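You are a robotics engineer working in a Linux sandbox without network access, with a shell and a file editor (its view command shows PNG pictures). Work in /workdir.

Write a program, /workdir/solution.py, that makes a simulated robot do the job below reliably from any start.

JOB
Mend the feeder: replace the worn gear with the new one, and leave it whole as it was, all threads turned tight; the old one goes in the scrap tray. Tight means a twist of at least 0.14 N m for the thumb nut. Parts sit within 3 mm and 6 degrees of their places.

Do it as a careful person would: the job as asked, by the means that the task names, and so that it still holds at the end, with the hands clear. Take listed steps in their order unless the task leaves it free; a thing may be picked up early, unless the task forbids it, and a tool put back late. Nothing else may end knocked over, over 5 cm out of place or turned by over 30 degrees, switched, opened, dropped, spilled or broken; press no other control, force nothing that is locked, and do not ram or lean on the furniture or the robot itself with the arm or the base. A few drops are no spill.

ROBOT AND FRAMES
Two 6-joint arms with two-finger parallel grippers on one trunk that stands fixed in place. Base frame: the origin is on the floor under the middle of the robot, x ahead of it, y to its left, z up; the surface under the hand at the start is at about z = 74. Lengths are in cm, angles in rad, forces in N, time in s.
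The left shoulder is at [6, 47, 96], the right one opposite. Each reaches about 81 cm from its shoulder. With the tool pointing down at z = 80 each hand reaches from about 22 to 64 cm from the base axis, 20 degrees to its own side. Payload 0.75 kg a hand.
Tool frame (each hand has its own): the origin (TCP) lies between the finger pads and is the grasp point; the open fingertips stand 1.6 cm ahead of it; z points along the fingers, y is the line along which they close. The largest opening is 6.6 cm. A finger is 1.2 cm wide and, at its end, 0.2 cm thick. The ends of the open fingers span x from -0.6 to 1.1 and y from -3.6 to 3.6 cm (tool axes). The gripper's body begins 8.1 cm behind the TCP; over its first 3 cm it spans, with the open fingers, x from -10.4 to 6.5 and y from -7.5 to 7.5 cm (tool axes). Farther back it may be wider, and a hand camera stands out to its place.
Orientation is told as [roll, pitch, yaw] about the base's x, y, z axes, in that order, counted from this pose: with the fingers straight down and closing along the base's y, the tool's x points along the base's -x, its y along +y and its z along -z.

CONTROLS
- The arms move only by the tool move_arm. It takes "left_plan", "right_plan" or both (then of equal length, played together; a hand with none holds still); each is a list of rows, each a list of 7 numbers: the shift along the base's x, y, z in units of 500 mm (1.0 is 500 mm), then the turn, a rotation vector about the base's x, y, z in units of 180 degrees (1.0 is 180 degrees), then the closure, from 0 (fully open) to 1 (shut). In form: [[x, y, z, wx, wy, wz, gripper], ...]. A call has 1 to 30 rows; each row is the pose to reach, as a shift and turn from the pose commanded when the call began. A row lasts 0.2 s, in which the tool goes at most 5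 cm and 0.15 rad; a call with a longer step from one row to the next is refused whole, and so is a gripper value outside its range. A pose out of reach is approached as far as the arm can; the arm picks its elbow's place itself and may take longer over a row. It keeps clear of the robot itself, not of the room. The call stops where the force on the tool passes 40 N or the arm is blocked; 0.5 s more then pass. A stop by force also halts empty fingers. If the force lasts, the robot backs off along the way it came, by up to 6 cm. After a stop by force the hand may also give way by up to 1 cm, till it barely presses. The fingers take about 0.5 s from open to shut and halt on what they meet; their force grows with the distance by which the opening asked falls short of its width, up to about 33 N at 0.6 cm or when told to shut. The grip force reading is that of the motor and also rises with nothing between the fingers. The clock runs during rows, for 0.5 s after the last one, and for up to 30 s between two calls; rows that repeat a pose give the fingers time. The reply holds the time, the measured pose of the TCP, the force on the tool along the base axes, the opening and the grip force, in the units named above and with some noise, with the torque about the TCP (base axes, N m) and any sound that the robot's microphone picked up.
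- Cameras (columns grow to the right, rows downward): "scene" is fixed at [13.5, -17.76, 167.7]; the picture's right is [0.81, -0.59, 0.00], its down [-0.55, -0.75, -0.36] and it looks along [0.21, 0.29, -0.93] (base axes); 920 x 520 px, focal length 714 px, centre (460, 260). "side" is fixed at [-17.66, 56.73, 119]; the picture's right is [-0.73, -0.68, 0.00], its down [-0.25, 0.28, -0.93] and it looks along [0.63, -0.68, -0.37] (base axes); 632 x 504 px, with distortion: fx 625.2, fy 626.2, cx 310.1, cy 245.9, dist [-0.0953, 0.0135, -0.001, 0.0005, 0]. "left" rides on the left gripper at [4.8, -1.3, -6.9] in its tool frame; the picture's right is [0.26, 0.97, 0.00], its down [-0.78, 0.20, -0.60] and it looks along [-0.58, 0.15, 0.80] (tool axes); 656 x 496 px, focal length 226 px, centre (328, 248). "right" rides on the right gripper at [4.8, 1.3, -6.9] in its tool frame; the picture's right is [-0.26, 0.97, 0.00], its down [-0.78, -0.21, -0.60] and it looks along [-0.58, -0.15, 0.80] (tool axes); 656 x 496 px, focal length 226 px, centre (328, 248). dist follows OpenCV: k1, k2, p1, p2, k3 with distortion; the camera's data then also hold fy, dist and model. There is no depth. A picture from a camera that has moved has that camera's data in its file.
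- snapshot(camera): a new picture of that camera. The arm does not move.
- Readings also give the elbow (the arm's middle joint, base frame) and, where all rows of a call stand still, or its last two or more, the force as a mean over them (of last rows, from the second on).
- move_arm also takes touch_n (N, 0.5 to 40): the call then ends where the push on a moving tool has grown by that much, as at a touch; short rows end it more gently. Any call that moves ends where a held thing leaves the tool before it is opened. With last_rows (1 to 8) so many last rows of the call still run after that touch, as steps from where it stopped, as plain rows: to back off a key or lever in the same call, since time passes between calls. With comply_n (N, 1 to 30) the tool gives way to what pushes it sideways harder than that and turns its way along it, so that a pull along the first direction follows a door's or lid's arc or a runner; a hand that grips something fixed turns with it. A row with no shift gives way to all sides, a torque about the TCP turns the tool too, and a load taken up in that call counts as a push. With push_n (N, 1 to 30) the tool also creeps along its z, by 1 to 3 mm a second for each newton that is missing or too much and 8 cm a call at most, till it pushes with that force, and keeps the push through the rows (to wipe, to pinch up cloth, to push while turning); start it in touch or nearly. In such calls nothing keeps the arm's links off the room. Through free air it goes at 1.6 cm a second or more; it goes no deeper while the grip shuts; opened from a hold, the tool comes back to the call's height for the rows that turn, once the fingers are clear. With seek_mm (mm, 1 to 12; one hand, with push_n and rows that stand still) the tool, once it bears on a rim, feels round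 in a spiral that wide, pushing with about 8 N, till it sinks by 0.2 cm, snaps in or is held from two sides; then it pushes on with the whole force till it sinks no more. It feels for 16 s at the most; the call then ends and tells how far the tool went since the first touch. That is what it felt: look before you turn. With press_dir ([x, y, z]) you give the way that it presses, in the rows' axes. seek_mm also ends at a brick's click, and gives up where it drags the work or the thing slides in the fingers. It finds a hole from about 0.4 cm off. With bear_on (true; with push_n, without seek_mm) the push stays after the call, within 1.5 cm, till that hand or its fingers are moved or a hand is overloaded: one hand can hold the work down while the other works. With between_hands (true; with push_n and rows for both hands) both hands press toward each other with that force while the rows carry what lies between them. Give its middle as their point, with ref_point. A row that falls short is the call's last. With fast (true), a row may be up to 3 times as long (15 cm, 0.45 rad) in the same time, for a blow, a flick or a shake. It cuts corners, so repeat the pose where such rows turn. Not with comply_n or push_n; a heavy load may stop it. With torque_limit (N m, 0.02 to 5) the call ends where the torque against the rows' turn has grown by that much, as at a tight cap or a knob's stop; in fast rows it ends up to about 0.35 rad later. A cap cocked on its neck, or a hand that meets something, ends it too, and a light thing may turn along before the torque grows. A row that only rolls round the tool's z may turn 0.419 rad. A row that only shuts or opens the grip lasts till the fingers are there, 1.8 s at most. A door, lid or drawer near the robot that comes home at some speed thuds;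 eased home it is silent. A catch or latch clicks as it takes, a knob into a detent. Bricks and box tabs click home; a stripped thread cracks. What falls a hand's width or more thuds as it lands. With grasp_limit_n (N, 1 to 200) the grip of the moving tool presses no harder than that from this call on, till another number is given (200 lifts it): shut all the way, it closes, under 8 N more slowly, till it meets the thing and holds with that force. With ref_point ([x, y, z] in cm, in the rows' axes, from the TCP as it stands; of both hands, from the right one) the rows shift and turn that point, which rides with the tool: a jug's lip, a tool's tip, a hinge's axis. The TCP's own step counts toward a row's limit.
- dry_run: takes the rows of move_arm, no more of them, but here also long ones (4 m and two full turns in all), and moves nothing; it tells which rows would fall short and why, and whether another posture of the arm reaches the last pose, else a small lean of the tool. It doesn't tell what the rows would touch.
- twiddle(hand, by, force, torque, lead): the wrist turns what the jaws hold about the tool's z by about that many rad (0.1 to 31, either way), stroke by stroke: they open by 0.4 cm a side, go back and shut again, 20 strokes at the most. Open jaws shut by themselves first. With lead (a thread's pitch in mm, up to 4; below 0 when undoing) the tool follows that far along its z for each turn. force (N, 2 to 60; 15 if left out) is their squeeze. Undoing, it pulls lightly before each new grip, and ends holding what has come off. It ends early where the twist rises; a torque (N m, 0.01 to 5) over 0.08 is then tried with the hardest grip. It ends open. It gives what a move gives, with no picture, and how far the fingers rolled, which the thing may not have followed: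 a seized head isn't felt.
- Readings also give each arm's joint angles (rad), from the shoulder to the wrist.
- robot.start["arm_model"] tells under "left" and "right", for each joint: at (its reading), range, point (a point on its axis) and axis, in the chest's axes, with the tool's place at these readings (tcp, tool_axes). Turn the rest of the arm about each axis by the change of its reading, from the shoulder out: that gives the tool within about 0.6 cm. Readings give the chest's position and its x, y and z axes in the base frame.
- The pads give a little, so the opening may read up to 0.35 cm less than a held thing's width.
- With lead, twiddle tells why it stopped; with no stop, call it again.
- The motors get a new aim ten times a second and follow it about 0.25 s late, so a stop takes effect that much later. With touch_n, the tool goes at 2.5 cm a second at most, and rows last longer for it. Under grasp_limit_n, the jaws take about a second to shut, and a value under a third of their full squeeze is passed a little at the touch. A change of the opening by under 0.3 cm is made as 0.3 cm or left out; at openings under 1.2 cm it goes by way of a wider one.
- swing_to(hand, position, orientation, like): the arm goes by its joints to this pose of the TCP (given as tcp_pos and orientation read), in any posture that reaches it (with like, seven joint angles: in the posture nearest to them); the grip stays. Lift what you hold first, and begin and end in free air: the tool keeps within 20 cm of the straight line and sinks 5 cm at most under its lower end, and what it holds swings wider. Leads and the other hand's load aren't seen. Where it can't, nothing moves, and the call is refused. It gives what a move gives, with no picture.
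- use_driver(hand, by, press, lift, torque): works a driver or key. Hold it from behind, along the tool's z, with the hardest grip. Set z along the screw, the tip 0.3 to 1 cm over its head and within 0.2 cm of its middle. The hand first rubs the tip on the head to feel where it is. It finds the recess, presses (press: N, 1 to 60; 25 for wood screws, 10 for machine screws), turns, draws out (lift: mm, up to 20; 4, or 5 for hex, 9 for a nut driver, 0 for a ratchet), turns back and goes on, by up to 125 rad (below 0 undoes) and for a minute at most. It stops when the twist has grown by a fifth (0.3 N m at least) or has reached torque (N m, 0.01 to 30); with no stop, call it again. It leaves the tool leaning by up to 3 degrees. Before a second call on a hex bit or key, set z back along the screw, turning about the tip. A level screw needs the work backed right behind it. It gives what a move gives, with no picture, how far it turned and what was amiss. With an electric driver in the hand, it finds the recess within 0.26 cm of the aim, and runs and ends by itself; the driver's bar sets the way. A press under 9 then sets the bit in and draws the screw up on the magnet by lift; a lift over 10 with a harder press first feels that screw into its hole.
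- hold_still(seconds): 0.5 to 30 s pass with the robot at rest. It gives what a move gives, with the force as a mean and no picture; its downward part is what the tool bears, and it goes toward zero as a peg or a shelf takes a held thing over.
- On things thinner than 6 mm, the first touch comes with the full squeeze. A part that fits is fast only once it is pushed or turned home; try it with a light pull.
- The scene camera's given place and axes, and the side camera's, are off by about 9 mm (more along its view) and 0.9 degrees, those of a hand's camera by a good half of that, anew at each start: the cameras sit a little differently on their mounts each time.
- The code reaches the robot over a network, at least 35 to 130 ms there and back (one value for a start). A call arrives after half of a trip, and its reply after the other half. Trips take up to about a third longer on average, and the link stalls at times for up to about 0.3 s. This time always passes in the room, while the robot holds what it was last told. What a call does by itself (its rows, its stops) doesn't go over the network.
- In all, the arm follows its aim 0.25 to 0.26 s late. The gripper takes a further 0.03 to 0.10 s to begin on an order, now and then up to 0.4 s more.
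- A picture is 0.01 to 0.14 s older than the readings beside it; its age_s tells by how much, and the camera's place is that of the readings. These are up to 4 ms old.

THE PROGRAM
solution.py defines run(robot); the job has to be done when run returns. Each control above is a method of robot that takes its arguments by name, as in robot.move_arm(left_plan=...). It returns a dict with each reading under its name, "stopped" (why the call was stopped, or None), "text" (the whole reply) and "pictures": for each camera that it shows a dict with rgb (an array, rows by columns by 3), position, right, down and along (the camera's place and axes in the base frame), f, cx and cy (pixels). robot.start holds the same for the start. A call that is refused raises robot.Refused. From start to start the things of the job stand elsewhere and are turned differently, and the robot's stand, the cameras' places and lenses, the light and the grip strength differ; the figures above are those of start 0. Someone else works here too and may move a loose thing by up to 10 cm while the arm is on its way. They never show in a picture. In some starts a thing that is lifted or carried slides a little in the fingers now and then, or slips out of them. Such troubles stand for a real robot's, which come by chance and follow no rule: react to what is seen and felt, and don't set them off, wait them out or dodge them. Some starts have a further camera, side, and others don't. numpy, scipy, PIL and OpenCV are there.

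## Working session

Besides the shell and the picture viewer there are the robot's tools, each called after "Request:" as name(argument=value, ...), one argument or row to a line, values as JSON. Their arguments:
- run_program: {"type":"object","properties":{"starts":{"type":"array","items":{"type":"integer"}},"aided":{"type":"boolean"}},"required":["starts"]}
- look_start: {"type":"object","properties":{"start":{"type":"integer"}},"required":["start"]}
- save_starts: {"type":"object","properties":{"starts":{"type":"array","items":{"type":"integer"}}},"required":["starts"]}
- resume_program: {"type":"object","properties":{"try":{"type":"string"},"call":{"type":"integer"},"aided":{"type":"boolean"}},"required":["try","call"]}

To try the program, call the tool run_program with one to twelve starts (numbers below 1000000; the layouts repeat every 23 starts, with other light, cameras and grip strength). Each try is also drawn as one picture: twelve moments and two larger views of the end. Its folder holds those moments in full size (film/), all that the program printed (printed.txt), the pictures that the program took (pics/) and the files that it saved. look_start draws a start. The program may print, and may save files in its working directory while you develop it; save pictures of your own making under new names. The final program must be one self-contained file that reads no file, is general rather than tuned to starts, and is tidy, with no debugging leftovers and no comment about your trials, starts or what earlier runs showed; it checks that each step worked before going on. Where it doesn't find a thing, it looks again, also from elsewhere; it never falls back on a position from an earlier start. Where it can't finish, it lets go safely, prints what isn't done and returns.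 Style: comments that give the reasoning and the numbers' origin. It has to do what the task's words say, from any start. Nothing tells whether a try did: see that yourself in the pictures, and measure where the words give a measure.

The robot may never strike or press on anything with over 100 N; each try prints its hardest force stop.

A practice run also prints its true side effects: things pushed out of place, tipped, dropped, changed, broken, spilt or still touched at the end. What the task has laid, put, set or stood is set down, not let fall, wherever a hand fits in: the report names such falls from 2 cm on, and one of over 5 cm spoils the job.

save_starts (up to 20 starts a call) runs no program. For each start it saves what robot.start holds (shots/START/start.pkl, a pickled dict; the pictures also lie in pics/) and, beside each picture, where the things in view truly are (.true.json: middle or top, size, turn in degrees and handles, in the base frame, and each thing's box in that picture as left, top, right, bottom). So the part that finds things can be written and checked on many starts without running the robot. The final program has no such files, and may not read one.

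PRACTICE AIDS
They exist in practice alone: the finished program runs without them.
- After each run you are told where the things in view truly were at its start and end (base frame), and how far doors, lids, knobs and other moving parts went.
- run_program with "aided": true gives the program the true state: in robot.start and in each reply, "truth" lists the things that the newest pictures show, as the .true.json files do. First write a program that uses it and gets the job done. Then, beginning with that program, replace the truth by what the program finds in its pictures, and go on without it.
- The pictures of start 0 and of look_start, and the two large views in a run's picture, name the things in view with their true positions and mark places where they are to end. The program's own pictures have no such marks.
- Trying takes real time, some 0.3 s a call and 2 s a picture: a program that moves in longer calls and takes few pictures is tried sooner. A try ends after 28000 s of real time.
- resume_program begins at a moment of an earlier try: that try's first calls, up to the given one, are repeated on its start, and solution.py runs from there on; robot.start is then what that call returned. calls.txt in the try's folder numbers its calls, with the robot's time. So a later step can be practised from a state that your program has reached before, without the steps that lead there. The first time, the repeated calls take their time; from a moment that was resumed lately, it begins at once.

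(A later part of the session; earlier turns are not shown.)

```bash
cd /workdir; sed -n 255,515p src/50_job.py
```

```text
                    return
            hand.forget()
        raise Trouble(f'the {hand.side} camera does not show the feeder')

    def approach(self, hand, tool, height):
        """Go over everything to a pose, but stay so far above it."""
        def aloft(pose):
            return pose.shifted(UP * max(0, CARRY - hand.height_at(pose)))
        hand.travel(aloft(hand.pose), aloft(tool), tool.shifted(UP * height))

    def clearance(self, tool, opening, but=None):
        """The least gap round the gripper. What else shows on the bench is taken to be 3 cm high."""
        own = gripper_points(opening)
        points, body = tool @ own, tool @ own[own[:, 2] < -5]
        high = body[:, 2] - BENCH
        unknown = np.maximum(high - 3, self.bench.room[self.bench.cell(body)])
        return min(self.bench.gap(points), high.min(), unknown.min(), gap_between(points, self.bodies(but)))

    def room(self, name, tool):
        """The room at a part. Below a rim the fingers must stay on the part's side, or they take the wall with it."""
        room, points = self.clearance(tool, self.opening(name), but=name), tool @ gripper_points(self.opening(name))
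        for holder, size in HOLDERS.items():
            if holder in self.loose and name in self.loose:
                side = np.sign(self.inside(holder, self.loose[name] @ middle_of(MODEL[name])))
                room = min(room, np.maximum(side * self.inside(holder, points), points[:, 2] - BENCH - size.rim).min())
        return room

    def stance(self, hand, tools, name, yaw, axis=UP):
        """The best of these tool poses, leaned as far as the reach asks, or away from the trunk.

        Room round the gripper counts most; then a tool along the part's axis, a lean that the pads
        can pivot with, and another side than in a try that failed; last the wished yaw. A part that is
        taken askew has to be laid down once more, which is only worth it with under 0.3 cm of room.
        """
        room = partial(self.room, name)

        def cost(tool):
            failed = sum(abs(wrap(tool.yaw - other.yaw)) < 50 * DEG for other in self.tried_at(tool @ [0, 0, TIP]))
            askew = np.interp(angle_between(axis, -tool.R[:, 2]), [0, ASKEW, 2 * ASKEW, np.pi], [0, 1.4, 7.2, 29.5])
            return (np.interp(room(tool), [-5, 0, 1.5], [260, 9, 0]) + 100 * (not hand.attains(tool))
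                    + askew + 12 * abs(tool.R[2, 1]) + 3 * abs(axis @ tool.R[:, 1])
                    + 5 * failed + axis[2] ** 2 * abs(wrap(tool.yaw - yaw)))

        leans = (0, 12, 24) if hand.near_trunk(tools[0]) else (0,)      # each 6 degrees gain about 1 cm there
        tools = [hand.leaned(tool.turned(turn([0, lean * DEG, 0]), [0, 0, TIP]))[0] for lean in leans for tool in tools]
        best = next(filter(hand.allowed, sorted(tools, key=cost)), None)
        if best is None:
            raise Mishap(f'the place for the {title(name)} is too near the trunk')
        LOG('stance', name, 'yaw', best.yaw / DEG, 'lean', 180 - best.tilt / DEG, 'to axis', angle_between(axis, -best.R[:, 2]) / DEG, 'room', room(best), 'cost', cost(best))  #dbg
        if not hand.held:
            self.tried.append(best)
        # The shapes are known to some millimetres only. As the hand feels its way down, each try may dare more.
        if room(best) < -0.3 * max(len(self.tried), 1):
            raise Mishap(f'there is no room for the gripper at the {title(name)}')
        return best

    def fallen(self, name):
        return name in self.loose and self.loose[name].tilt > 20 * DEG

    def opening(self, name):
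        return PARTS[name].opening + 0.6 * self.fallen(name)

    @property
    def across(self):
        """The tool's yaw at the feeder: the fingers close across the cover, clear of the posts."""
        return self.feeder.yaw - np.pi / 2

    @staticmethod
    def grasp(name, place, yaw, pad=PAD):
        return pointing_down(place + UP * (PARTS[name].tips + TIP), yaw) @ Pose([-pad, 0, 0])

    # ---- taking

    def close_on(self, hand, name, tool):
        """Go down round a part and shut the fingers. On a gear's teeth they are too low: it is taken by its hub."""
        if not hand.slide(tool) and hand.height > hand.height_at(tool) + 0.5:
            raise Mishap(f'the fingers came down on something at the {title(name)}')
        for higher in (0, 0.3):
            hand.settle(tool.shifted(UP * higher), 0.1)
            hand.set_opening(-1)
            STATE(hand, 'shut', tool)  #dbg
            if abs(hand.width - PARTS[name].width) < 0.3 or self.fallen(name) and hand.width > 1.2:
                return
            if name not in ('worn', 'new') or abs(hand.width - TEETH) > 0.2:
                break
            hand.set_opening(PARTS[name].opening)
        raise Mishap(f'the fingers have no proper hold of the {title(name)}')

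    def hold(self, hand, name, place):
        """Note that the part has come into the hand; the pads have set it square between them.

        A round part has no turn of its own: it is given the one that it would have on the feeder.
        """
        grip, middle = hand.pose.inv() @ place, middle_of(MODEL[name])
        axis = grip.R[:, 2] * ([1, 0, 1] if abs(grip.R[1, 2]) < 0.7 else [0, 1, 0])
        R = grip.R if name == 'cover' else TOOL_DOWN @ turn(UP * np.pi / 2)
        R = turn_onto(R[:, 2], axis) @ R
        hand.held, hand.grip, hand.held_width = name, Pose(grip @ middle * [1, 0, 1] - R @ middle, R), hand.width
        self.forget(name)
        self.last_seen.pop(name, None)
        self.tried = []

    def reach_for(self, hand, name, tool):
        """Come down to just over a mounted part, looking on the way."""
        hand.set_opening(PARTS[name].opening)
        self.approach(hand, tool, 3.2)
        hand.swing(hand.command)
        self.see(hand)
        hand.slide(tool.shifted(UP * 1.6), 0.5)
        self.see(hand)

    def take_off(self, hand, name):
        place = self.seat(name)
        if name == 'nut':
            self.unscrew(hand)
        else:
            tool = self.grasp(name, place.p, self.across)
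            self.reach_for(hand, name, tool)
            self.close_on(hand, name, tool)
            self.hold(hand, name, place)
        # Push fits let go at up to 25 N; the arm stops at 40.
        if not hand.rise(PARTS[name].entry + 0.8 - hand.height, limit=35):
            self.let_go(hand)
            self.mounted.append(name)
            raise Mishap(f'the {title(name)} does not come off')

    def grasps(self, name):
        """The ways to take a loose part. A fallen one is taken by its middle, across its axis or by its ends."""
        place, pads = self.loose[name], [PAD, 0, TIP]
        yaws = self.across + np.arange(24) * np.pi / 12
        if not self.fallen(name):
            yaws = place.yaw + np.array([-1, 1]) * np.pi / 2 if name == 'cover' else yaws
            tools = [self.grasp(name, place.p, yaw) for yaw in yaws]
            return [tool.turned(turn(tool.R[:, 1] * pitch * DEG), pads) for tool in tools for pitch in (0, -20, 20)]
        yaws = yaws if place.tilt > 170 * DEG else place.yaw + np.arange(4) * np.pi / 2
        middle, tools = place @ (middle_of(MODEL[name]) + 0.2 * UP), []
        for yaw in yaws:
            for pitch in np.linspace(-LEAN, LEAN, 9):
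                tool = pointing_down(middle, yaw) @ Pose(R=turn([0, pitch, 0])) @ Pose([-PAD, 0, 0.45 - TIP])
                tips = (tool @ fingers(0)[0].points)[:, 2].min() - lowest(name, place)
                tools.append(tool.shifted(UP * max(0.25 - tips, 0)))
        return tools

    def over_rim(self, name, tool):
        """A grasp that would meet the dish is raised over its rim, if the pads then still find upright faces."""
        place, points = self.loose[name], tool @ gripper_points(self.opening(name))
        level = BENCH + HOLDERS['dish'].rim + 0.25      # the hand's height is known to 0.2 cm
        square = abs(place.R[2, 2]) > 0.85 or abs(place.R[:, 2] @ tool.R[:, 1]) > 0.5
        cramped = 'dish' in self.loose and gap_between(points, [(MODEL['dish'], self.loose['dish'])]) < 0.4
        if cramped and square and highest(name, place) > level + 0.25:
            return tool.shifted(UP * max(level - points[:, 2].min(), 0))
        return tool

    def pick_up(self, hand, name):
        """Take a loose part, if possible just as it was laid down, so that it keeps its turn.

        It is looked at twice on the way down. If the plan doesn't suit how it lies, the hand stays empty for a new one.
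        """
        place, tools = self.loose[name], [self.over_rim(name, tool) for tool in self.grasps(name)]
        plan = self.stance(hand, tools, name, self.laid_with.get(name, self.across), place.R[:, 2])
        least_room = min(self.room(name, plan), 0.45) - 0.3
        hand.set_opening(self.opening(name))
        self.approach(hand, plan, 3.8)
        hand.swing(hand.command)
        for reach, height in ((45, 1.8), (15, 0)):
            view = self.see(hand)
            self.spot_walls(hand, view, place.p)
            self.spot(hand, view, name, reach)
            tool = self.loose[name] @ place.inv() @ plan
            tipped = angle_between(self.loose[name].R[:, 2], place.R[:, 2]) > 15 * DEG
            if tipped or self.room(name, tool) < least_room or not hand.allowed(tool):
                LOG('REPLAN', tipped, self.room(name, tool), least_room)  #dbg
                self.tried.pop()
                return
            if height:
                if length((tool.p - hand.pose.p)[:2]) > 1.0:
                    hand.travel(tool.shifted(UP * 3.5))
                hand.slide(tool.shifted(UP * height), 0.5)
        self.close_on(hand, name, tool)
        self.hold(hand, name, self.loose[name])
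        hand.rise(0.8)

    # ---- putting

    def let_go(self, hand):
        """Open where the hand is, and draw the fingers straight up off the part. Returns where that is left."""
        name, place = hand.held, hand.pose @ hand.grip
        hand.relax()
        hand.held = None
        hand.set_opening(PARTS[name].opening)
        STATE(hand, 'open')  #dbg
        hand.rise(1.2)
        hand.travel(hand.pose.shifted(UP * 2.2))
        return place

    def set_down(self, hand, tool):
        """Lower the load till the bench or the tray bears it."""
        name = hand.held
        hand.slide(tool.shifted(UP * 0.6), 0.5)
        if hand.slide(tool.shifted(-1.2 * UP)) or hand.height > hand.height_at(tool) + 0.7:
            self.blocked.append(tool @ hand.grip.p)
            raise Mishap(f'the {title(name)} did not meet the ground where it should')
        level = lowest(name, tool @ hand.grip)
        place = self.let_go(hand)
        self.loose[name] = upright([*(place @ middle_of(MODEL[name]))[:2], level], place.yaw)
        self.last_seen[name], self.laid_with[name] = place.p, tool.yaw
        self.spot(hand, self.see(hand), name, 45)

    @staticmethod
    def laying(hand, spot, yaw, lean):
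        """The tool's pose with its load on a spot, as upright as a lean of the tool up to this makes it.

        For a load that is held by its ends, leaning is of no use.
        """
        axis = hand.grip.R[:, 2]
        pitch = np.clip(np.arctan2(axis[0], abs(axis[1]) - axis[2]), -lean, lean)
        R = pointing_down(spot, yaw).R @ turn([0, pitch, 0]) @ hand.grip.R
        return Pose(spot) @ grounded(hand.held, R) @ hand.grip.inv()

    def free_spots(self, name, reachers):
        """Places on the bench for a part, the best first.

        It should have 3.5 cm of room for the fingers, lie within 56 cm of these hands' shoulders so that
        they needn't lean, keep off the bench's rim and the trunk, and be near the feeder but not behind it.
        """
        grid = Bench.GRID[::4, ::4].reshape(-1, 3)
        room = self.bench.room[self.bench.cell(grid)]
        for other in self.loose.keys() - {'dish'}:
            room = np.minimum(room, np.linalg.norm(grid - self.loose[other].p, axis=1) - radius_of(MODEL[other]))
        for place in self.blocked:
            room = np.minimum(room, np.linalg.norm(grid - place, axis=1) - 2)
        room = room - radius_of(MODEL[name])
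        far = np.max([hand.way_to(grid) for hand in reachers], axis=0)
        cost = (8 * np.maximum(3.5 - room, 0) + 1e3 * (room < 0.5) + 4 * np.maximum(far - 56, 0)
                + 2 * np.maximum(7 - self.bench.inland[self.bench.cell(grid)], 0)
                + 10 * np.maximum(TRUNK + 3.5 - grid[:, 0], 0)
                + np.linalg.norm(grid - self.feeder.p, axis=1) + np.maximum(grid[:, 0] - self.feeder.p[0], 0))
        return grid[np.argsort(cost)]

    def lay_aside(self, hand, reachers):
        """Lay the load on bare bench, where these hands can take it again with the tool upright.

        A fallen part was taken with the tool leaning one way and is laid with it leaning the other. So it
        drops onto its foot, or from its head onto its side; for that case there must be room to do this again.
        On a crowded bench less will do, down to a spot that takes a lean of 25 degrees to reach.
        """
        name, twice = hand.held, hand.grip.tilt < 115 * DEG
        spots = self.free_spots(name, reachers)
        yaws = self.across + np.radians(sorted(range(-150, 181, 30), key=lambda angle: (angle % 90 > 0, abs(angle))))
        places = [*product(yaws, spots[:40]), *product(yaws, spots[40:240:4])]      # the best 40 cm2, then 200 more
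        wishes = ((2.0, LEAN, twice, 0), (0.7, LEAN, twice, 0), (0.7, LEAN, False, 3), (0.7, 0.7 * LEAN, False, 9))
        for (margin, lean, again, stretch), (yaw, spot) in product(wishes, places):
            if any(other.way_to(spot) > EASY_REACH + stretch for other in reachers):
                continue
            tools = [self.laying(hand, spot, yaw, lean), self.laying(hand, spot, yaw, 0)]
            if again:
                tools.append(self.laying(hand, spot, yaw + np.pi, 0.75 * lean))
            if all(self.clearance(tool, PARTS[name].opening) > margin and hand.reaches(tool) for tool in tools):
                LOG('lay', name, spot - self.feeder.p, yaw / DEG, 'lean', 180 - tools[0].tilt / DEG, 'tilt', (tools[0] @ hand.grip).tilt / DEG, 'margin', margin, again, 'room', self.bench.room[self.bench.cell(spot)], 'ways', np.array([other.way_to(spot) for other in reachers]))  #dbg
                self.approach(hand, tools[0], 2.5)
                self.see(hand)
```

```bash
cd /workdir; cat src/40_hand.py
```

```text
# ---------------------------------------------------------------- a hand

class Mishap(Exception):
    """A step has not worked, but may when it is begun afresh."""


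class Trouble(Exception):
    """The job can't be finished."""


# Command minus reading, per joint (rad): its mean under the arm's own weight, and the friction's
# dead band to either side of that, as they read when the arm steps to and fro in free air.
SAG = np.array([0.0, -0.023, -0.010, 0.0, 0.0, 0.0])
PLAY = np.array([0.004, 0.016, 0.008, 0.002, 0.003, 0.007])
WRIST = 20.0        # from the TCP back to the wrist's centre
EASY_REACH = 59.3   # from the shoulder to the wrist's centre; the straight arm has 60.5
STRAIGHT = 0.45     # least reading of the elbow, which is straight at 0.21
TRUNK = 26.0        # a low, upright tool is free beyond this x; the robot's guard of its trunk begins at 21 to 25
CARRY = 11.4        # height of fingertips or a part's foot on the way: the whole feeder is 10 high
STROKE = 2.85       # the wrist rolls this far to either side of its middle
OPENING = 6.7       # opening per unit of closure, with the pads just touching at closure 0.99
ROW_UNITS = np.repeat([50, np.pi], 3)


class Hand:
    """An arm with its gripper and camera, steered by where the tool truly is.

    The readings are off by joint zero errors, and the camera by its mount. Those are estimated
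    (a Kalman filter) from every picture that shows the feeder or the fingers. The state is:
    6 joint offsets, the mount's twist in the tool frame, and a shift of the arm's base.
    """

    def __init__(self, robot, side):
        self.robot, self.side, self.sign = robot, side, 1 if side == 'left' else -1
        model, chest = robot.start['arm_model'][side], np.array(robot.start['chest position'])
        self.joints = [j for j, axis in enumerate(model['axis']) if any(axis)]
        self.zero = np.array(model['at'])[self.joints]
        self.limits = np.array(model['range'])[self.joints] + [0.06, -0.06]
        self.limits[2, 0] = STRAIGHT
        self.axes = [unit(model['axis'][j]) for j in self.joints]
        self.pivots = [chest + model['point'][j] for j in self.joints]
        self.home = Pose(chest + model['tcp'], Rotation.from_matrix(np.array(model['tool_axes']).T).as_matrix())
        self.shoulder = self.pivots[1]
        # The left camera's right, down and along in the tool frame; the right camera is its mirror image.
        axes = np.array([[0.2562, 0.9666, 0], [-0.7755, 0.2055, -0.597], [-0.577, 0.153, 0.8023]])
        axes[[0, 1, 2], [0, 1, 1]] *= self.sign
        self.given_mount = Pose([4.8, -1.3 * self.sign, -6.9], Rotation.from_matrix(axes.T).as_matrix())
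        self.forget()
        self.closure, self.heard, self.calibrated = 0.0, set(), False
        self.held = self.grip = self.held_width = None
        self.q = np.array(robot.start[side + '_joint angles'])[self.joints]
        self.take(robot.start)
        self.command = self.q + SAG / 2
        # A picture's data give the read pose too, but for a fixed offset.
        seen = View(robot.start['pictures'][side]).pose @ self.given_mount.inv()
        self.picture_offset = self.chain(self.q)[0].minus(seen)

    # ---- kinematics

    def chain(self, q):
        """The tool's pose at these joint angles, and its twist per joint."""
        pose, axes, pivots = Pose(), [], []
        for axis, pivot, angle in zip(self.axes, self.pivots, q - self.zero):
            axes.append(pose.R @ axis)
            pivots.append(pose @ pivot)
            R = turn(axis * angle)
            pose = pose @ Pose(pivot - R @ pivot, R)
        pose = pose @ self.home
        return pose, np.r_[np.cross(axes, pose.p - np.array(pivots)).T, np.transpose(axes)]

    def solve(self, pose, q, limits):
        """Joint angles for a pose. At a joint's limit the place goes first and the tool leans."""
        scale = np.array([1, 1, 1, 1.5, 1.5, 1.5])
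        low, high = limits.T
        q = np.clip(q, low, high)
        for _ in range(40):
            at, jacobian = self.chain(q)
            damped, miss = np.r_[scale[:, None] * jacobian, 0.03 * np.eye(6)], scale * pose.minus(at)
            step = lsq_linear(damped, np.r_[miss, np.zeros(6)], (low - q, high - q + 1e-9), 'bvls').x
            q = q + step * min(1, 0.3 / (np.abs(step).max() + 1e-9))
            if np.abs(step).max() < 2e-5:
                break
        return q

    def true_pose(self, q, error=None):
        error = self.error if error is None else error
        return self.chain(q + error[:6])[0].shifted(error[12:])

    def angles_for(self, pose, q=None, elbow=np.inf):
        """The readings at which the tool truly has this pose, with the elbow moved by so much at most."""
        q, limits = self.q if q is None else q, np.r_[self.limits[:5], [[-np.inf, np.inf]]]
        limits[2] = np.clip(limits[2], q[2] - elbow, q[2] + elbow)
        for seed in (q, np.r_[q[:3], 0, 1.3, q[5]]):
            q = self.solve(pose.shifted(-self.error[12:]), seed + self.error[:6], limits + self.error[:6, None])
            q = q - self.error[:6]
            if q[4] > -0.5 or abs(q[3]) < np.pi / 2:    # in the wrist's mirror posture the tool can't be set upright
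                break
        return np.r_[q[:5], np.clip(wrap(q[5]), *self.limits[5])]

    def leaned(self, pose):
        """The pose, leaned about the fingertips till the wrist is within easy reach, and that lean."""
        shoulder = self.shoulder + self.error[12:]
        axis = unit(np.cross(UP, shoulder - pose.p))
        for lean in np.arange(60) * DEG:
            tool = pose.turned(turn(axis * lean), [0, 0, TIP])
            if length(tool @ [0, 0, -WRIST] - shoulder) < EASY_REACH:
                break
        return tool, lean

    def attains(self, pose):
        """Whether the wrist's joints allow this pose. A straight wrist can't steer the fingertips sideways."""
        q = self.angles_for(pose)
        return abs(q[4]) > 0.2 and abs(q[5]) < STROKE and length(self.true_pose(q).minus(pose)[3:]) < 3 * DEG

    def near_trunk(self, pose):
        read = self.chain(self.angles_for(pose))[0]
        return min(read.p[0], (read @ [0, 0, -WRIST])[0] + 4) < TRUNK

    def reaches(self, pose):
        return self.leaned(pose)[1] == 0 and self.attains(pose) and not self.near_trunk(pose)

    def allowed(self, pose):
        """Whether the robot would let the tool come down to this pose. Near the trunk a dry run tells."""
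        if not self.near_trunk(pose):
            return True
        origin, above = self.chain(self.command)[0], self.angles_for(pose.shifted(UP * CARRY))
        way = [*np.linspace(self.command, above, 9)[1:], self.angles_for(pose, above)]
        rows = [np.r_[self.chain(q)[0].minus(origin) / ROW_UNITS, self.closure].tolist() for q in way]
        text = self.robot.dry_run(**{self.side + '_plan': rows})['text']
        LOG('DRY', pose.p, 'yaw', pose.yaw / DEG, 'lean', 180 - pose.tilt / DEG, text[:200])  #dbg
        return 'fall short' not in text

    def way_to(self, places):
        """How far places are from the shoulder, seen from above."""
        return np.linalg.norm((places - self.shoulder - self.error[12:])[..., :2], axis=-1)

    def lean_at(self, place):
        return self.leaned(pointing_down(place + UP * (TIP + 1)))[1]

    def camera(self, error=None):
        error = self.error if error is None else error
        return self.true_pose(self.q, error) @ self.given_mount.plus(error[6:12])

    @property
    def pose(self):
        return self.true_pose(self.q)

    @property
    def point(self):
        """The point of the tool that is steered: the foot of what it holds upright, or else between the fingertips."""
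        return self.grip.p if self.held and not self.holds_fallen else np.array([0, 0, TIP])

    @property
    def holds_fallen(self):
        return self.grip.tilt < 150 * DEG

    def height_at(self, pose):
        return (pose @ self.point)[2] - BENCH

    @property
    def height(self):
        return self.height_at(self.pose)

    # ---- readings and their errors

    def forget(self):
        """Before any picture, the errors are only known by their told size."""
        joints, mount, base = np.array([2.5, 1, 1, 3, 3, 3]) * DEG, [0.7] * 3 + [0.4 * DEG] * 3, [1.5, 1.5, 0.4]
        self.error, self.doubt = np.zeros(15), np.diag(np.r_[joints, mount, base] ** 2)

    def widened(self, shift):
        """The doubt of the errors, were the arm also off by about this shift and each joint by 0.3 degrees."""
        return self.doubt + np.diag(np.square([0.3 * DEG] * 6 + [0] * 6 + shift))

    def take(self, reply):
        """Note a reply. The joint readings are coarse; the TCP's reading gives finer angles."""
        def read(name):
            return reply[f'{self.side}_{name}']
        R = Rotation.from_euler('xyz', read('orientation')).as_matrix() @ TOOL_DOWN
        self.moved_to(self.refined(Pose(read('tcp_pos'), R), np.array(read('joint angles'))[self.joints]))
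        self.width, self.stopped = read('width'), reply['stopped']
        self.force = np.array(reply.get(self.side + '_mean force', read('wrist_force')))
        self.twist = -np.array(read('wrist_torque')) @ R[:, 2]      # against turning clockwise
        for line in reply['text'].splitlines():
            if line.startswith('heard'):
                self.heard.update(re.findall('[a-z]+', line))
        self.reply = reply  #dbg
        NOTE(self, reply)  #dbg

    @property
    def bearing(self):
        """The upward force on the tool as the shoulder alone tells it; the elbow's friction drops out."""
        arm = self.chain(self.q)[0] @ [0, 0, -WRIST] - self.shoulder
        return self.force[2] - arm[2] * (self.force[:2] @ arm[:2]) / (arm[:2] @ arm[:2])

    def refined(self, pose, q):
        """Joint angles that suit a pose, read to 0.01 cm and 1 mrad, and these angles, read to 4 mrad."""
        at, jacobian = self.chain(q)
        J = jacobian / np.r_[[0.01] * 3, [0.001] * 3][:, None]
        miss = pose.minus(at) / np.r_[[0.01] * 3, [0.001] * 3]
        return q + np.linalg.solve(J.T @ J + np.eye(6) / 0.004 ** 2, J.T @ miss)

    def moved_to(self, q):
        """The links bend differently in another posture, so old pictures count for less there."""
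        way = length(self.chain(q)[0].p - self.chain(self.q)[0].p) + 3 * abs(q[5] - self.q[5])
        drift = np.r_[np.array([0.01, 0.015, 0.015, 0.03, 0.03, 0.02]) * DEG, np.zeros(6), [0.004] * 3]
        self.doubt = self.doubt + np.diag(drift ** 2) * way
        self.q = q

    def sensitivity(self, measure):
        now = measure(self.error)
        return np.array([measure(self.error + e).minus(now) for e in 1e-4 * np.eye(15)]).T / 1e-4

    def learn(self, measure, fit, floor):
        """Correct the errors so that measure(errors), a pose, comes to what a fit has found."""
        H = self.sensitivity(measure)
        noise = np.linalg.inv(fit.weight + 1e-6 * np.eye(6)) + np.diag(np.square(floor))
        gain = self.doubt @ H.T @ np.linalg.inv(H @ self.doubt @ H.T + noise)
        self.error = self.error + gain @ fit.pose.minus(measure(self.error))
        self.doubt = (np.eye(15) - gain @ H) @ self.doubt
        self.doubt = (self.doubt + self.doubt.T) / 2

    def look(self):
        view = View(self.robot.snapshot(camera=self.side)['pictures'][self.side])
        self.moved_to(self.refined((view.pose @ self.given_mount.inv()).plus(self.picture_offset), self.q))
        view.pose = self.camera()
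        return view

    def in_the_way(self):
        """What rides with the hand and hides things from its camera."""
        riders = [(fingers(self.width), self.pose)]
        return riders + ([(MODEL[self.held], self.pose @ self.grip)] if self.held else [])

    def see_fingers(self, view, within=np.inf):
        """Find the camera's mount from the fingers. False if they don't show, or not that near where they should.

        The camera may sit 1 cm to a side, which makes about 25 px, and several times as far along its view.
        """
        model, tool, camera = fingers(self.width), self.pose, view.pose

        def fitted(depth):
            start = search(view, model, [tool.shifted(camera.R[:, 2] * depth)], (), 50)[0]
            start = Pose(start @ [0, 0, TIP] - tool.R[:, 2] * TIP, tool.R)
            return Fit(view, model, start, tool, [0.7] * 3 + [0.4 * DEG] * 3, reaches=(6, 4, 3, 2, 1.5))

        fit = max(map(fitted, np.linspace(-3.2, 3.2, 17)), key=attrgetter('share'))
        LOG('fingers', self.side, fit.share, fit.count, fit.pose.minus(tool))  #dbg
        if fit.share < 0.7 or length(fit.pose.p - tool.p) > within:
            return False
        self.learn(lambda e: camera @ self.given_mount.plus(e[6:12]).inv(), fit, [0.02] * 3 + [0.2 * DEG] * 3)
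        view.pose = self.camera()
        return True

    def see_fixed(self, view, model, place, others=()):
        """Correct the errors from the feeder, whose place is known. It is sought within twice their deviation."""
        camera, others = view.pose, list(others) + self.in_the_way()

        def shown(error):
            return camera @ self.camera(error).inv() @ place

        def sought(doubt):
            H = self.sensitivity(shown)
            spread = 4 * H @ doubt @ H.T + np.diag(np.square([0.1] * 3 + [0.5 * DEG] * 3))
            scale = view.f / length(place.p - camera.p)
            reach = int(np.clip(scale * np.sqrt(np.trace(spread[:3, :3])), 6, 60))
            starts = [place]
            if reach > 15:      # so far off, the outline's size, turn and parallax differ too
                middle = Pose(place.p + 5 * UP)
                starts = [middle @ Pose(unit(middle.p - camera.p) * d, turn(UP * a * DEG)) @ middle.inv() @ place
                          for a in (-7, -3.5, 0, 3.5, 7) for d in (-1, 0, 1)]
                starts += [place.shifted(0.9 * way.R[0]) for way in turns(360, 45)]
            start = search(view, model, starts, others, reach)[0]
            self.reach = reach  #dbg
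            return Fit(view, model, start, place, spread, others, (6, 5, 4, 3, 2, 1.5) if reach > 15 else (3, 2, 1.5))

        fit = sought(self.doubt)
        # From right over the feeder, 0.85 or more of its outline fits. If less does, the errors were learnt wrongly.
        if fit.share < 0.8 and length((self.pose.p - place.p)[:2]) < 6:
            doubt = self.widened([0.7] * 3)
            wider = sought(doubt)
            LOG('WIDER', fit.share, wider.share)  #dbg
            if wider.share > 0.85:
                fit, self.doubt = wider, doubt
        LOG('fixed', self.side, self.reach, fit.share, fit.count, (fit.pose @ [0, 0, 8] - place @ [0, 0, 8]), fit.pose.minus(place)[3:] / DEG)  #dbg
        if fit.share < 0.6 or fit.count < 50:
            return False
        self.learn(shown, fit, [0.01] * 3 + [0.1 * DEG] * 3)
        view.pose = self.camera()
        return True

    def see_held(self, view, others):
        """Find how the held part sits. The pads fix it along y; it may have slid or tipped between them."""
        tool, model, others = self.pose, MODEL[self.held], list(others) + [(fingers(self.width), self.pose)]
        expected, axes = tool @ self.grip, np.kron(np.eye(2), tool.R)
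        tipping = dict(cover=5, new=3).get(self.held, 1.5) * DEG     # the tilt of the other parts hardly shows
        spinning = 5 * DEG if self.held == 'nut' else 1 * DEG
        spread = axes @ np.diag(np.square([0.4, 0.04, 0.25, 1 * DEG, tipping, spinning])) @ axes.T
        fit = fit_part(view, self.held, [expected], expected, spread, others)
        start = search(view, model, [expected.shifted(tool.R[:, 2] * d) for d in (-0.4, 0, 0.4, 0.8)], others, 14)[0]
        moved = fit_part(view, self.held, [start], expected, spread, others)
        LOG('held', self.held, fit.share, fit.count, (tool.inv() @ fit.pose).minus(self.grip) / np.repeat([1, DEG], 3), '|', moved.share, moved.count, (tool.inv() @ moved.pose).minus(self.grip) / np.repeat([1, DEG], 3))  #dbg
        fit = moved if moved.share > fit.share + 0.02 else fit
        if fit.share > 0.45:
            self.grip = tool.inv() @ fit.pose

    # ---- motion

    def ended(self, reply):
        """Note how a move has ended. False if it was stopped, which also moves the command to where the arm is."""
        self.take(reply)
        if self.stopped:
            self.command = self.q.copy()
        if self.held and ('left the tool' in (self.stopped or '') or self.width < 0.6 * self.held_width):
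            lost, self.held = self.held, None
            raise Mishap(f'the {PARTS[lost].title} slipped out of the fingers')
        return not self.stopped

    def play(self, rows, **options):
        return self.ended(self.robot.move_arm(**{self.side + '_plan': rows}, **options))

    def send(self, commands):
        """Play joint commands as rows, with more put between them to keep under a row's 5 cm and 0.15 rad."""
        waypoints = [self.chain(self.command)[0]]
        for command in commands:
            last = waypoints[-1]
            twist = self.chain(command)[0].minus(last)
            n = max(1, int(np.ceil(max(length(twist[:3]) / 4.5, length(twist[3:]) / 0.14))))
            waypoints += [last.plus(twist * (i + 1) / n) for i in range(n)]
        for i in range(0, len(waypoints) - 1, 30):
            origin, part = waypoints[i], waypoints[i + 1:i + 31]
            if not self.play([np.r_[pose.minus(origin) / ROW_UNITS, self.closure].tolist() for pose in part]):
                return False
        self.command = np.array(commands[-1])
        return True

    def swing(self, q):
        """Go to these joint angles. Rows only shift the command; after this it is known exactly."""
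        like = np.zeros(7)
        like[self.joints] = q
        pose = self.chain(q)[0]
        angles = Rotation.from_matrix(pose.R @ TOOL_DOWN).as_euler('xyz')
        reply = self.robot.swing_to(hand=self.side, position=pose.p.tolist(), orientation=angles.tolist(),
                                    like=like.tolist())
        self.command = q
        return self.ended(reply)

    def travel(self, *poses):
        """Go through free air along straight lines, to within a few millimetres."""
        q, steps = self.q, []
        for pose in poses:
            start, end = q, self.angles_for(pose, q)
            a, b = self.true_pose(start).p, self.true_pose(end).p
            n = max(2, int(np.ceil(max(length(b - a) / 3, np.abs(end - start).max() / 0.12))))
            for share in np.arange(1, n + 1) / n:
                between = start + (end - start) * share
                before, q = q, self.angles_for(Pose(a + (b - a) * share, self.true_pose(between).R), between)
                steps.append(q + SAG + 0.6 * np.clip((q - before) / 0.003, -1, 1) * PLAY)
        if not self.send(steps + steps[-1:]):
            raise Mishap(f'the {self.side} arm was stopped on its way')

    def step(self, goal, rise):
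        """Rise by so much (sink, if below 0) while the steered point is brought over its place in `goal`.

        The wrist has the least friction, so it takes out the last 0.15 cm, and the lean that this
        leaves is put up with to 1 degree. Errors are taken out by 0.6 per step, as joints slip in
        jerks. Where the base or the shoulder has to turn round, its command skips the dead band.
        A nearly straight elbow is kept almost still, since for each millimetre of reach it moves the
        hand up or down by seven. Rows would bend it all the same, so the joints are then told directly.
        """
        now, point = self.pose, self.point
        aim = self.true_pose(self.angles_for(goal.shifted(UP * (self.height + rise - self.height_at(goal)))))
        miss, spin = 0.6 * (goal @ point - now @ point)[:2], 0.6 * aim.minus(now)[3:]
        coarse = beyond(miss, 0.6 * 0.15)
        R = turn(np.r_[beyond(spin[:2], 0.6 * DEG), beyond(spin[2:], 0.15 * DEG)])
        elbow = np.interp(self.q[2], [0.55, 0.8, 1.2], [0.002, 0.012, 0.1])
        way = self.angles_for(now.turned(R, point).shifted(np.r_[coarse, rise]), elbow=elbow) - self.q
        wrist = self.chain(self.q + self.error[:6])[1][:, 3:5]
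        lever = wrist[:3] + np.cross(wrist[3:].T, now.R @ point).T
        way[3:5] += np.linalg.solve(lever[:2], miss - coarse)
        wish = [np.sign(way[0]) * (abs(way[0]) > 0.0007), -np.sign(rise), 0, 0, 0, 0]
        lacking = SAG + 0.6 * PLAY * wish - (self.command - self.q)
        slack = np.where(lacking * wish > 0, lacking, 0)
        rows = max(1, int(abs(rise) / 0.3))
        commands = [self.command + slack + way * (i + 1) / rows for i in range(rows)]
        done = self.swing(commands[-1]) if self.q[2] < 0.6 else self.send(commands)
        STATE(self, '   step', goal)  #dbg
        # The shoulder pushes with 0.6 N for each mrad of lead. With far less, the robot has held the rows back.
        if (self.command - self.q)[1] > 0.02 + 0.002 * max(self.bearing, 0):
            LOG('NOTE held back')  #dbg
            self.relax()
            return False
        return done

    def slide(self, goal, pace=0.3, limit=7.0, until=None):
        """Go straight up or down to a pose. False if more than `limit` N resist; free air reads up to 5."""
        way = np.sign(self.height_at(goal) - self.height)
        for _ in range(60):
            rest = way * (self.height_at(goal) - self.height)
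            if rest < 0.1 or until in self.heard:
                return True
            if not self.step(goal, way * min(rest, pace)) or -way * self.bearing > limit:
                break
        return False

    def rise(self, by, limit=12.0):
        return self.slide(self.pose.shifted(UP * by), 0.45, limit)

    def settle(self, goal, within=0.07):
        """Take out what is left of the error. Near full stretch a step may overshoot by 0.6 cm in height.

        Where the height is good, a slight sinking keeps the shoulder's friction one way.
        """
        for attempt in range(12):
            miss = goal @ self.point - self.pose @ self.point
            level = abs(miss[2]) < 0.17 + 0.01 * attempt
            if level and length(miss[:2]) < within + 0.01 * attempt or self.bearing > 8:
                return
            self.step(goal, -0.02 if level else 0.7 * miss[2])

    def feel(self, wide):
        """Let the robot feel round for the hole in a spiral so many mm wide, and push the load down into it."""
        down = self.chain(self.angles_for(self.pose.shifted(-UP)))[0].p - self.chain(self.q)[0].p
        self.play([[0] * 6 + [self.closure]] * 2, push_n=10, seek_mm=wide, press_dir=unit(down).tolist())
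        STATE(self, 'felt')  #dbg
        self.relax()

    def relax(self):
        """Put every joint's command in the middle of its dead band: the tool then pushes nowhere."""
        self.swing(self.q + SAG)

    def set_opening(self, width):
        self.closure = float(np.clip(0.99 - width / OPENING, 0, 1))
        self.send([self.command] * 2)

    def roll(self, angle):
        """Turn the last joint alone, in rows of under 0.419 rad; more than 0 is anticlockwise from above."""
        calls = int(np.ceil(abs(angle) / 3))
        for _ in range(calls):
            part = self.sign * angle / calls
            n, axis = int(np.ceil(abs(part) / 0.4)), self.chain(self.command)[1][3:, 5]
            rows = [[0, 0, 0, *(axis * part * (i + 1) / n / np.pi), self.closure] for i in range(n)]
            if not self.play(rows):
                raise Mishap(f'the {self.side} wrist was stopped')
            self.command = self.command + [0, 0, 0, 0, 0, part]

    @property
    def rolled(self):
        return self.sign * self.q[5]
```

```bash
cd /workdir; cat src/20_models.py; cat dev/x_dish.py dev/dish.sh dev/x_tip.py dev/final.sh dev/build.sh
```

```text
# ---------------------------------------------------------------- the things
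# Sizes are in cm, measured in close pictures. Each body has its origin in the middle of its foot.
# The feeder's origin is on its shaft; the stud for the nut is on its -y side.

BENCH = 74.0
FLOOR = 0.4     # of the tray and of the dish, over the bench
POST = 3.3      # from the shaft to the two posts that bear the cover
TIP = 1.6       # the fingertips stand this far ahead of the TCP

Holder = namedtuple('Holder', 'inner outer rim')    # from its middle to a wall's two faces, and the wall's height
HOLDERS = dict(tray=Holder(4.6, 5.0, 2.2), dish=Holder(4.0, 4.25, 1.2))


def open_box(stuff, name):
    """Four walls. The floor is left thin, lest it hide a part that is at first sought on the bench's level."""
    inner, outer, rim = HOLDERS[name]
    walls = [box((inner, outer), outer, (0, rim)) @ turn(UP * k * np.pi / 2) for k in range(4)]
    return [Solid(stuff, points) for points in (box(outer, outer, (0, 0.02)), *walls)]


FRAME = [Solid('blue', box(3.2, 3.2, (0, 2.1), 0.27)),
         Solid('blue', box(1.17, 5.41, (0, 0.41))),
         Solid('motor', box(2.0, 2.0, (2.1, 4.4), 0.2), sharp=False),
         Solid('red', box(2.285, 4.185, (4.4, 4.99), 0.125)),
         Solid('red', lathe([(0.56, 5), (0.56, 7.19)], y=POST, sides=16)),
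         Solid('red', lathe([(0.56, 5), (0.56, 7.19)], y=-POST, sides=16)),
         Solid('lever', box((-4.49, 1.5), (2.06, 2.64), (5.15, 5.5))),
         Solid('idler', lathe([(0.65, 5.2), (0.65, 6.3)], y=1.9, sides=12), sharp=False),
         Solid('tube', box((1.2, 3.6), (0.7, 1.5), (5.0, 5.9)), sharp=False),
         Solid('steel', lathe([(0.25, 5.0), (0.25, 9.15), (0.1, 9.45)], sides=12), sharp=False),
         Solid('steel', lathe([(0.24, 7.2), (0.24, 8.77), (0.1, 8.97)], y=-POST, sides=12), sharp=False),
         Solid('steel', lathe([(0.24, 7.2), (0.24, 7.7), (0.1, 7.9)], y=POST, sides=12), sharp=False)]

MODEL = dict(
    wheel=[Solid('white', lathe([(1.55, 0), (1.55, 0.9)])),
           Solid('white', lathe([(1.46, 0.9), (1.46, 1.42), (1.28, 1.6)])), Ring(1.46, 1.42),
           Ring(1.53, 0, lobes=0.07, looks=-1)] + 3 * [Ring(0.29, 0, looks=-1)],    # the bore tells most
    nut=[Solid('metal', lathe([(0.65, 0), (0.65, 0.42)])),
         Solid('metal', lathe([(1.06, 0.42), (1.06, 1.4)])), Ring(0.345, 1.4), Ring(1.015, 1.4, lobes=0.05),
         Ring(0.345, 0, looks=-1), Ring(0.63, 0, looks=-1), Ring(1.015, 0.42, lobes=0.05, looks=-1)],
    cover=[Solid('yellow', box(1.7, 4.2, (0, 0.8)))] + [Ring(0.295, 0.8, y) for y in (-POST, 0, POST)],
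    worn=[Solid('iron', lathe([(1.015, 0), (1.015, 0.88)])), Solid('iron', lathe([(0.795, 0.88), (0.795, 1.98)]))],
    new=[Solid('brass', lathe([(1.0, 0.05), (1.0, 0.88)])),
         Solid('brass', lathe([(0.795, 0.88), (0.795, 1.95), (0.765, 2.0)])), Ring(0.344, 2.0), Ring(0.765, 2.0),
         Ring(0.344, 0, looks=-1)],
    tray=open_box('red', 'tray'),
    dish=open_box('grey', 'dish'))

# seat: where the part's foot belongs on the feeder. entry: the tip of the pin that it goes on.
# rests: the height at which it lies when merely put on. tips: the fingertips' height over its foot.
# width: what the fingers read on it. opening: room for them round it, short of the feeder's pieces.
Part = namedtuple('Part', 'title seat entry rests tips width opening')
PARTS = dict(wheel=Part('feed wheel', (0, 0, 8.4), 9.45, 8.5, 0.3, 3.07, 4.4),
             nut=Part('thumb nut', (0, -POST, 8.0), 8.97, 8.5, 0.5, 2.05, 3.2),
             cover=Part('cover', (0, 0, 7.2), 9.45, 7.2, 0.15, 3.32, 4.8),
             worn=Part('worn gear', (0, 0, 5.0), 9.45, 5.0, 1.3, 1.48, 2.6),
             new=Part('new gear', (0, 0, 5.0), 9.45, 5.0, 1.3, 1.48, 2.8))


def solids(model):
    return [piece for piece in model if isinstance(piece, Solid)]


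def middle_of(model):
    return np.mean([piece.points.mean(0) for piece in solids(model)], axis=0)


def radius_of(model):
    return np.linalg.norm(model[0].points[:, :2], axis=1).max()


# The tilts, in degrees, at which a fallen part can rest. A gear lies on its teeth or sinks 13 degrees onto its hub;
# the nut can also lean on the rims of its boss and its knob.
FALLEN = dict(wheel=(90, 180), nut=(46, 90, 180), worn=(96, 180), new=(96, 180))
PROPPED = dict(worn=(28,), new=(28,))       # a gear with one side of its teeth on the dish's rim


# Log brightness of the round parts against the bench's, in scene pictures, with 0.15 or so to spare.
SHADES = dict(wheel=(0.05, np.inf), nut=(-0.7, np.inf), worn=(-np.inf, -0.35), new=(-0.9, np.inf))


def lowest(name, pose):
    return min((pose @ piece.points)[:, 2].min() for piece in solids(MODEL[name]))


def highest(name, pose):
    return max((pose @ piece.points)[:, 2].max() for piece in solids(MODEL[name]))


def gap_between(points, bodies):
    """How far points keep from these bodies; floors and feet don't count."""
    return min((piece.gap(pose.inv() @ points) for model, pose in bodies
                for piece in solids(model) if piece.points[:, 2].max() > FLOOR), default=np.inf)


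def grounded(name, R):
    """A part in this attitude that touches the ground, with its middle over the origin."""
    return Pose(-R @ middle_of(MODEL[name]) * [1, 1, 0] - UP * lowest(name, Pose(R=R)), R)


def resting(name, tilt, heading):
    return grounded(name, turn(UP * heading) @ turn([0, tilt, 0]))


def fingers(opening):
    """Both fingers in the tool frame: the wedge at each tip, and the bulge behind it."""
    h, pieces = opening / 2, []
    for side in (1, -1):
        tip = [(x, h + y, TIP) for x in (-0.164, 0.825) for y in (0.002, 0.169)]
        back = [(-1.068, h + 0.245, -1), (1.52, h + 0.169, -1), (1.349, h + 1.303, -1), (-1.068, h + 1.303, -1)]
        rest = back + [(x, h + y, -5) for x in (-2.5, 2.4) for y in (0.3, 3.6)] + [(1.8, h + 3.0, -2.6)]
        pieces += [Solid('finger', np.array(tip + back) * [1, side, 1]),
                   Solid('finger', np.array(rest) * [1, side, 1], sharp=False)]
    return pieces


def gripper_points(opening):
    """Points on what may strike things: the gripper body's face, the camera, the fingertips' way and their backs."""
    points = [(x, y, -8.1) for x in np.linspace(-10.4, 6.5, 12) for y in np.linspace(-7.5, 7.5, 11)]
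    points += [(x, y, -5.4) for x in (3, 5, 7) for y in np.linspace(-3.3, 3.3, 5)]
    points += [(x, y, TIP) for x in (-0.2, 0.3, 0.8) for y in np.linspace(-opening / 2, opening / 2, 11)]
    for back in np.linspace(0, 7, 11):
        y = opening / 2 + np.interp(back, [0, 2.6, 4.2, 6.6], [0.17, 1.3, 3.0, 3.6])
        points += [(0.3 + x * (0.5 + 0.3 * back), side * y, TIP - back) for x in (-1, 0, 1) for side in (-1, 1)]
    return np.array(points)


# dev: drop a part into the dish again and again
_left, _rng = [], []
def _to_do(self):
    if not _rng:
        _rng.append(np.random.default_rng(int(abs(self.robot.start['left_tcp_pos'][0] * 1e3 + self.robot.start['right_tcp_pos'][1] * 1e5))))
        _left.extend(_PLAN)
        _J['dish'] = self.loose['dish']
    held = {hand.held: hand for hand in self.hands if hand.held}
    steps = [('get clear of', self.upset, self.recover)] if self.upset else []
    steps += [('lay down', name, partial(self.lay_aside, hand, [hand])) for name, hand in held.items()]
    steps += [('find', name, partial(self.seek, name)) for name in ('tray', 'cover', 'wheel', 'new', 'worn', 'nut')
              if name not in [*self.mounted, *self.loose, *held]]
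    if _left:
        steps.append((f'put on {len(_left)}', _left[0][0], partial(self.move, _left[0][0], 'feeder')))
    return steps
def _put_on(self, hand):
    rng, name = _rng[0], hand.held
    if _left.pop(0)[1] == 'lay':
        return self.lay_aside(hand, [hand])
    dish = self.loose.get('dish', _J['dish'])
    r = 3.85 - radius_of(MODEL[name]) - 0.1
    for _ in range(200):
        at = upright([0, 0, 0], rng.integers(4) * np.pi / 2) @ [r * rng.uniform(0.6, 1), rng.uniform(-r, r), 0]
        high = rng.uniform(2.0, 4.5)
        spot = dish @ at + UP * (1.3 + high)
        pitch = rng.choice([0, 30, 45, 60]) * DEG
        tool = pointing_down(spot, rng.uniform(-np.pi, np.pi)) @ Pose(R=turn([0, pitch * rng.choice([-1, 1]), 0])) @ Pose(-(hand.grip @ middle_of(MODEL[name])))
        if hand.reaches(tool) and self.clearance(tool, PARTS[name].opening) > 1.0:
            break
    self.approach(hand, tool, 1.0)
    hand.settle(tool)
    hand.held = None
    hand.set_opening(PARTS[name].opening)
    LOG('DROP', name, at, high, pitch / DEG)
    raise Mishap(f'the {title(name)} was dropped')
Job.to_do, Job.put_on = _to_do, _put_on
#!/bin/bash
# the story of a dish test
for d in /workdir/runs/$1_start*; do echo "== $d"; grep -A1 'DROP\|^shut\|MISHAP\|FAILED\|^stance\|sight new\|sight nut\|sight wheel\|sight dish' $d/log.txt | grep -v '^--\|^   step\|^fixed\|^MOVE\|^PIC\|^held\|^sight\|was dropped\|^DROP\|^lay\|^DRY' | cut -c1-150 | sed 's/est-true.*yaw/yaw/; s/ p \[.* w / w /; s/ q2.*//; s/ est tilt.*//; s/^ *//' | grep -v 'lean 0.00 to axis 0.00' | tr '\n' ';' | sed 's/TRUE dish/\nD/g; s/TRUE //g; s/stance new//g'; echo; done


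def run(robot):
    """dev: tip each part over on purpose, and stand it up again"""
    job = Job(robot)
    for hand in job.hands:
        hand.swing(hand.angles_for(job.parked(hand)))
    view = job.find_feeder()
    job.worker = hand = min(job.hands, key=lambda hand: length(job.seat('nut').p - hand.shoulder))
    for name in ('tray', 'new'):
        job.sight(name, view, job.bodies())

    def tilt(name):
        return TRUE(dict(truth=_J['truth']), NAMES[name])['tilt']

    def looks(name):
        for yaw in (0, 70, -120):
            at = job.loose[name] @ middle_of(MODEL[name])
            hand.set_opening(job.opening(name))
            tool = hand.leaned(pointing_down([*at[:2], BENCH + 5.5], job.across + yaw * DEG))[0]
            job.approach(hand, tool, 0)
            job.see(hand, name + '_look')

    real_grasps = Job.grasps
    for name in ('wheel', 'nut', 'cover', 'worn', 'new'):
        try:
            LOG('MOVE', name)
            job.move(name, 'bench')
            if name == 'cover':
                continue
            for up, goal in ((-1, 180), (1, 0)):
                _J['up'] = up
                for k in range(4):
                    if abs(tilt(name) - goal) < 10:
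                        break
                    LOG('TURN', name, up, 'true tilt', tilt(name), f'#{_J["n"]}')
                    if up < 0 and not job.fallen(name):
                        def grasps(self, name):
                            place = self.loose[name]
                            middle, tools = place @ (middle_of(MODEL[name]) + 0.2 * UP), []
                            for yaw in self.across + np.arange(24) * np.pi / 12:
                                for pitch in (-LEAN, LEAN):
                                    tool = pointing_down(middle, yaw) @ Pose(R=turn([0, pitch, 0])) @ Pose([-PAD, 0, 0.45 - TIP])
                                    tips = (tool @ fingers(0)[0].points)[:, 2].min() - lowest(name, place)
                                    tools.append(tool.shifted(UP * max(0.25 - tips, 0)))
                            return tools
                        Job.grasps, fallen = grasps, Job.fallen
                        Job.fallen = lambda self, name: True
                        try:
                            job.use(hand); job.pick_up(hand, name)
                        finally:
                            Job.grasps, Job.fallen = real_grasps, fallen
                    else:
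                        job.use(hand); job.pick_up(hand, name)
                    job.lay_aside(hand, [hand])
                    if up < 0:
                        looks(name)
                        job.survey()
                LOG('TURNED', name, up, 'true tilt', tilt(name))
        except (Mishap, Trouble, robot.Refused) as mishap:
            LOG('MISHAP', mishap, f'#{_J.get("n")}')
            _J['up'] = 1
            job.recover(name)
        _J['up'] = 1
    job.survey()
#!/bin/bash
cd /workdir; cat src/[1-5]*.py | grep -v '#dbg' > solution.py; python3 -m py_compile solution.py
#!/bin/bash
cd /workdir; cat src/*.py "$@" > solution.py; python3 -m py_compile solution.py
```

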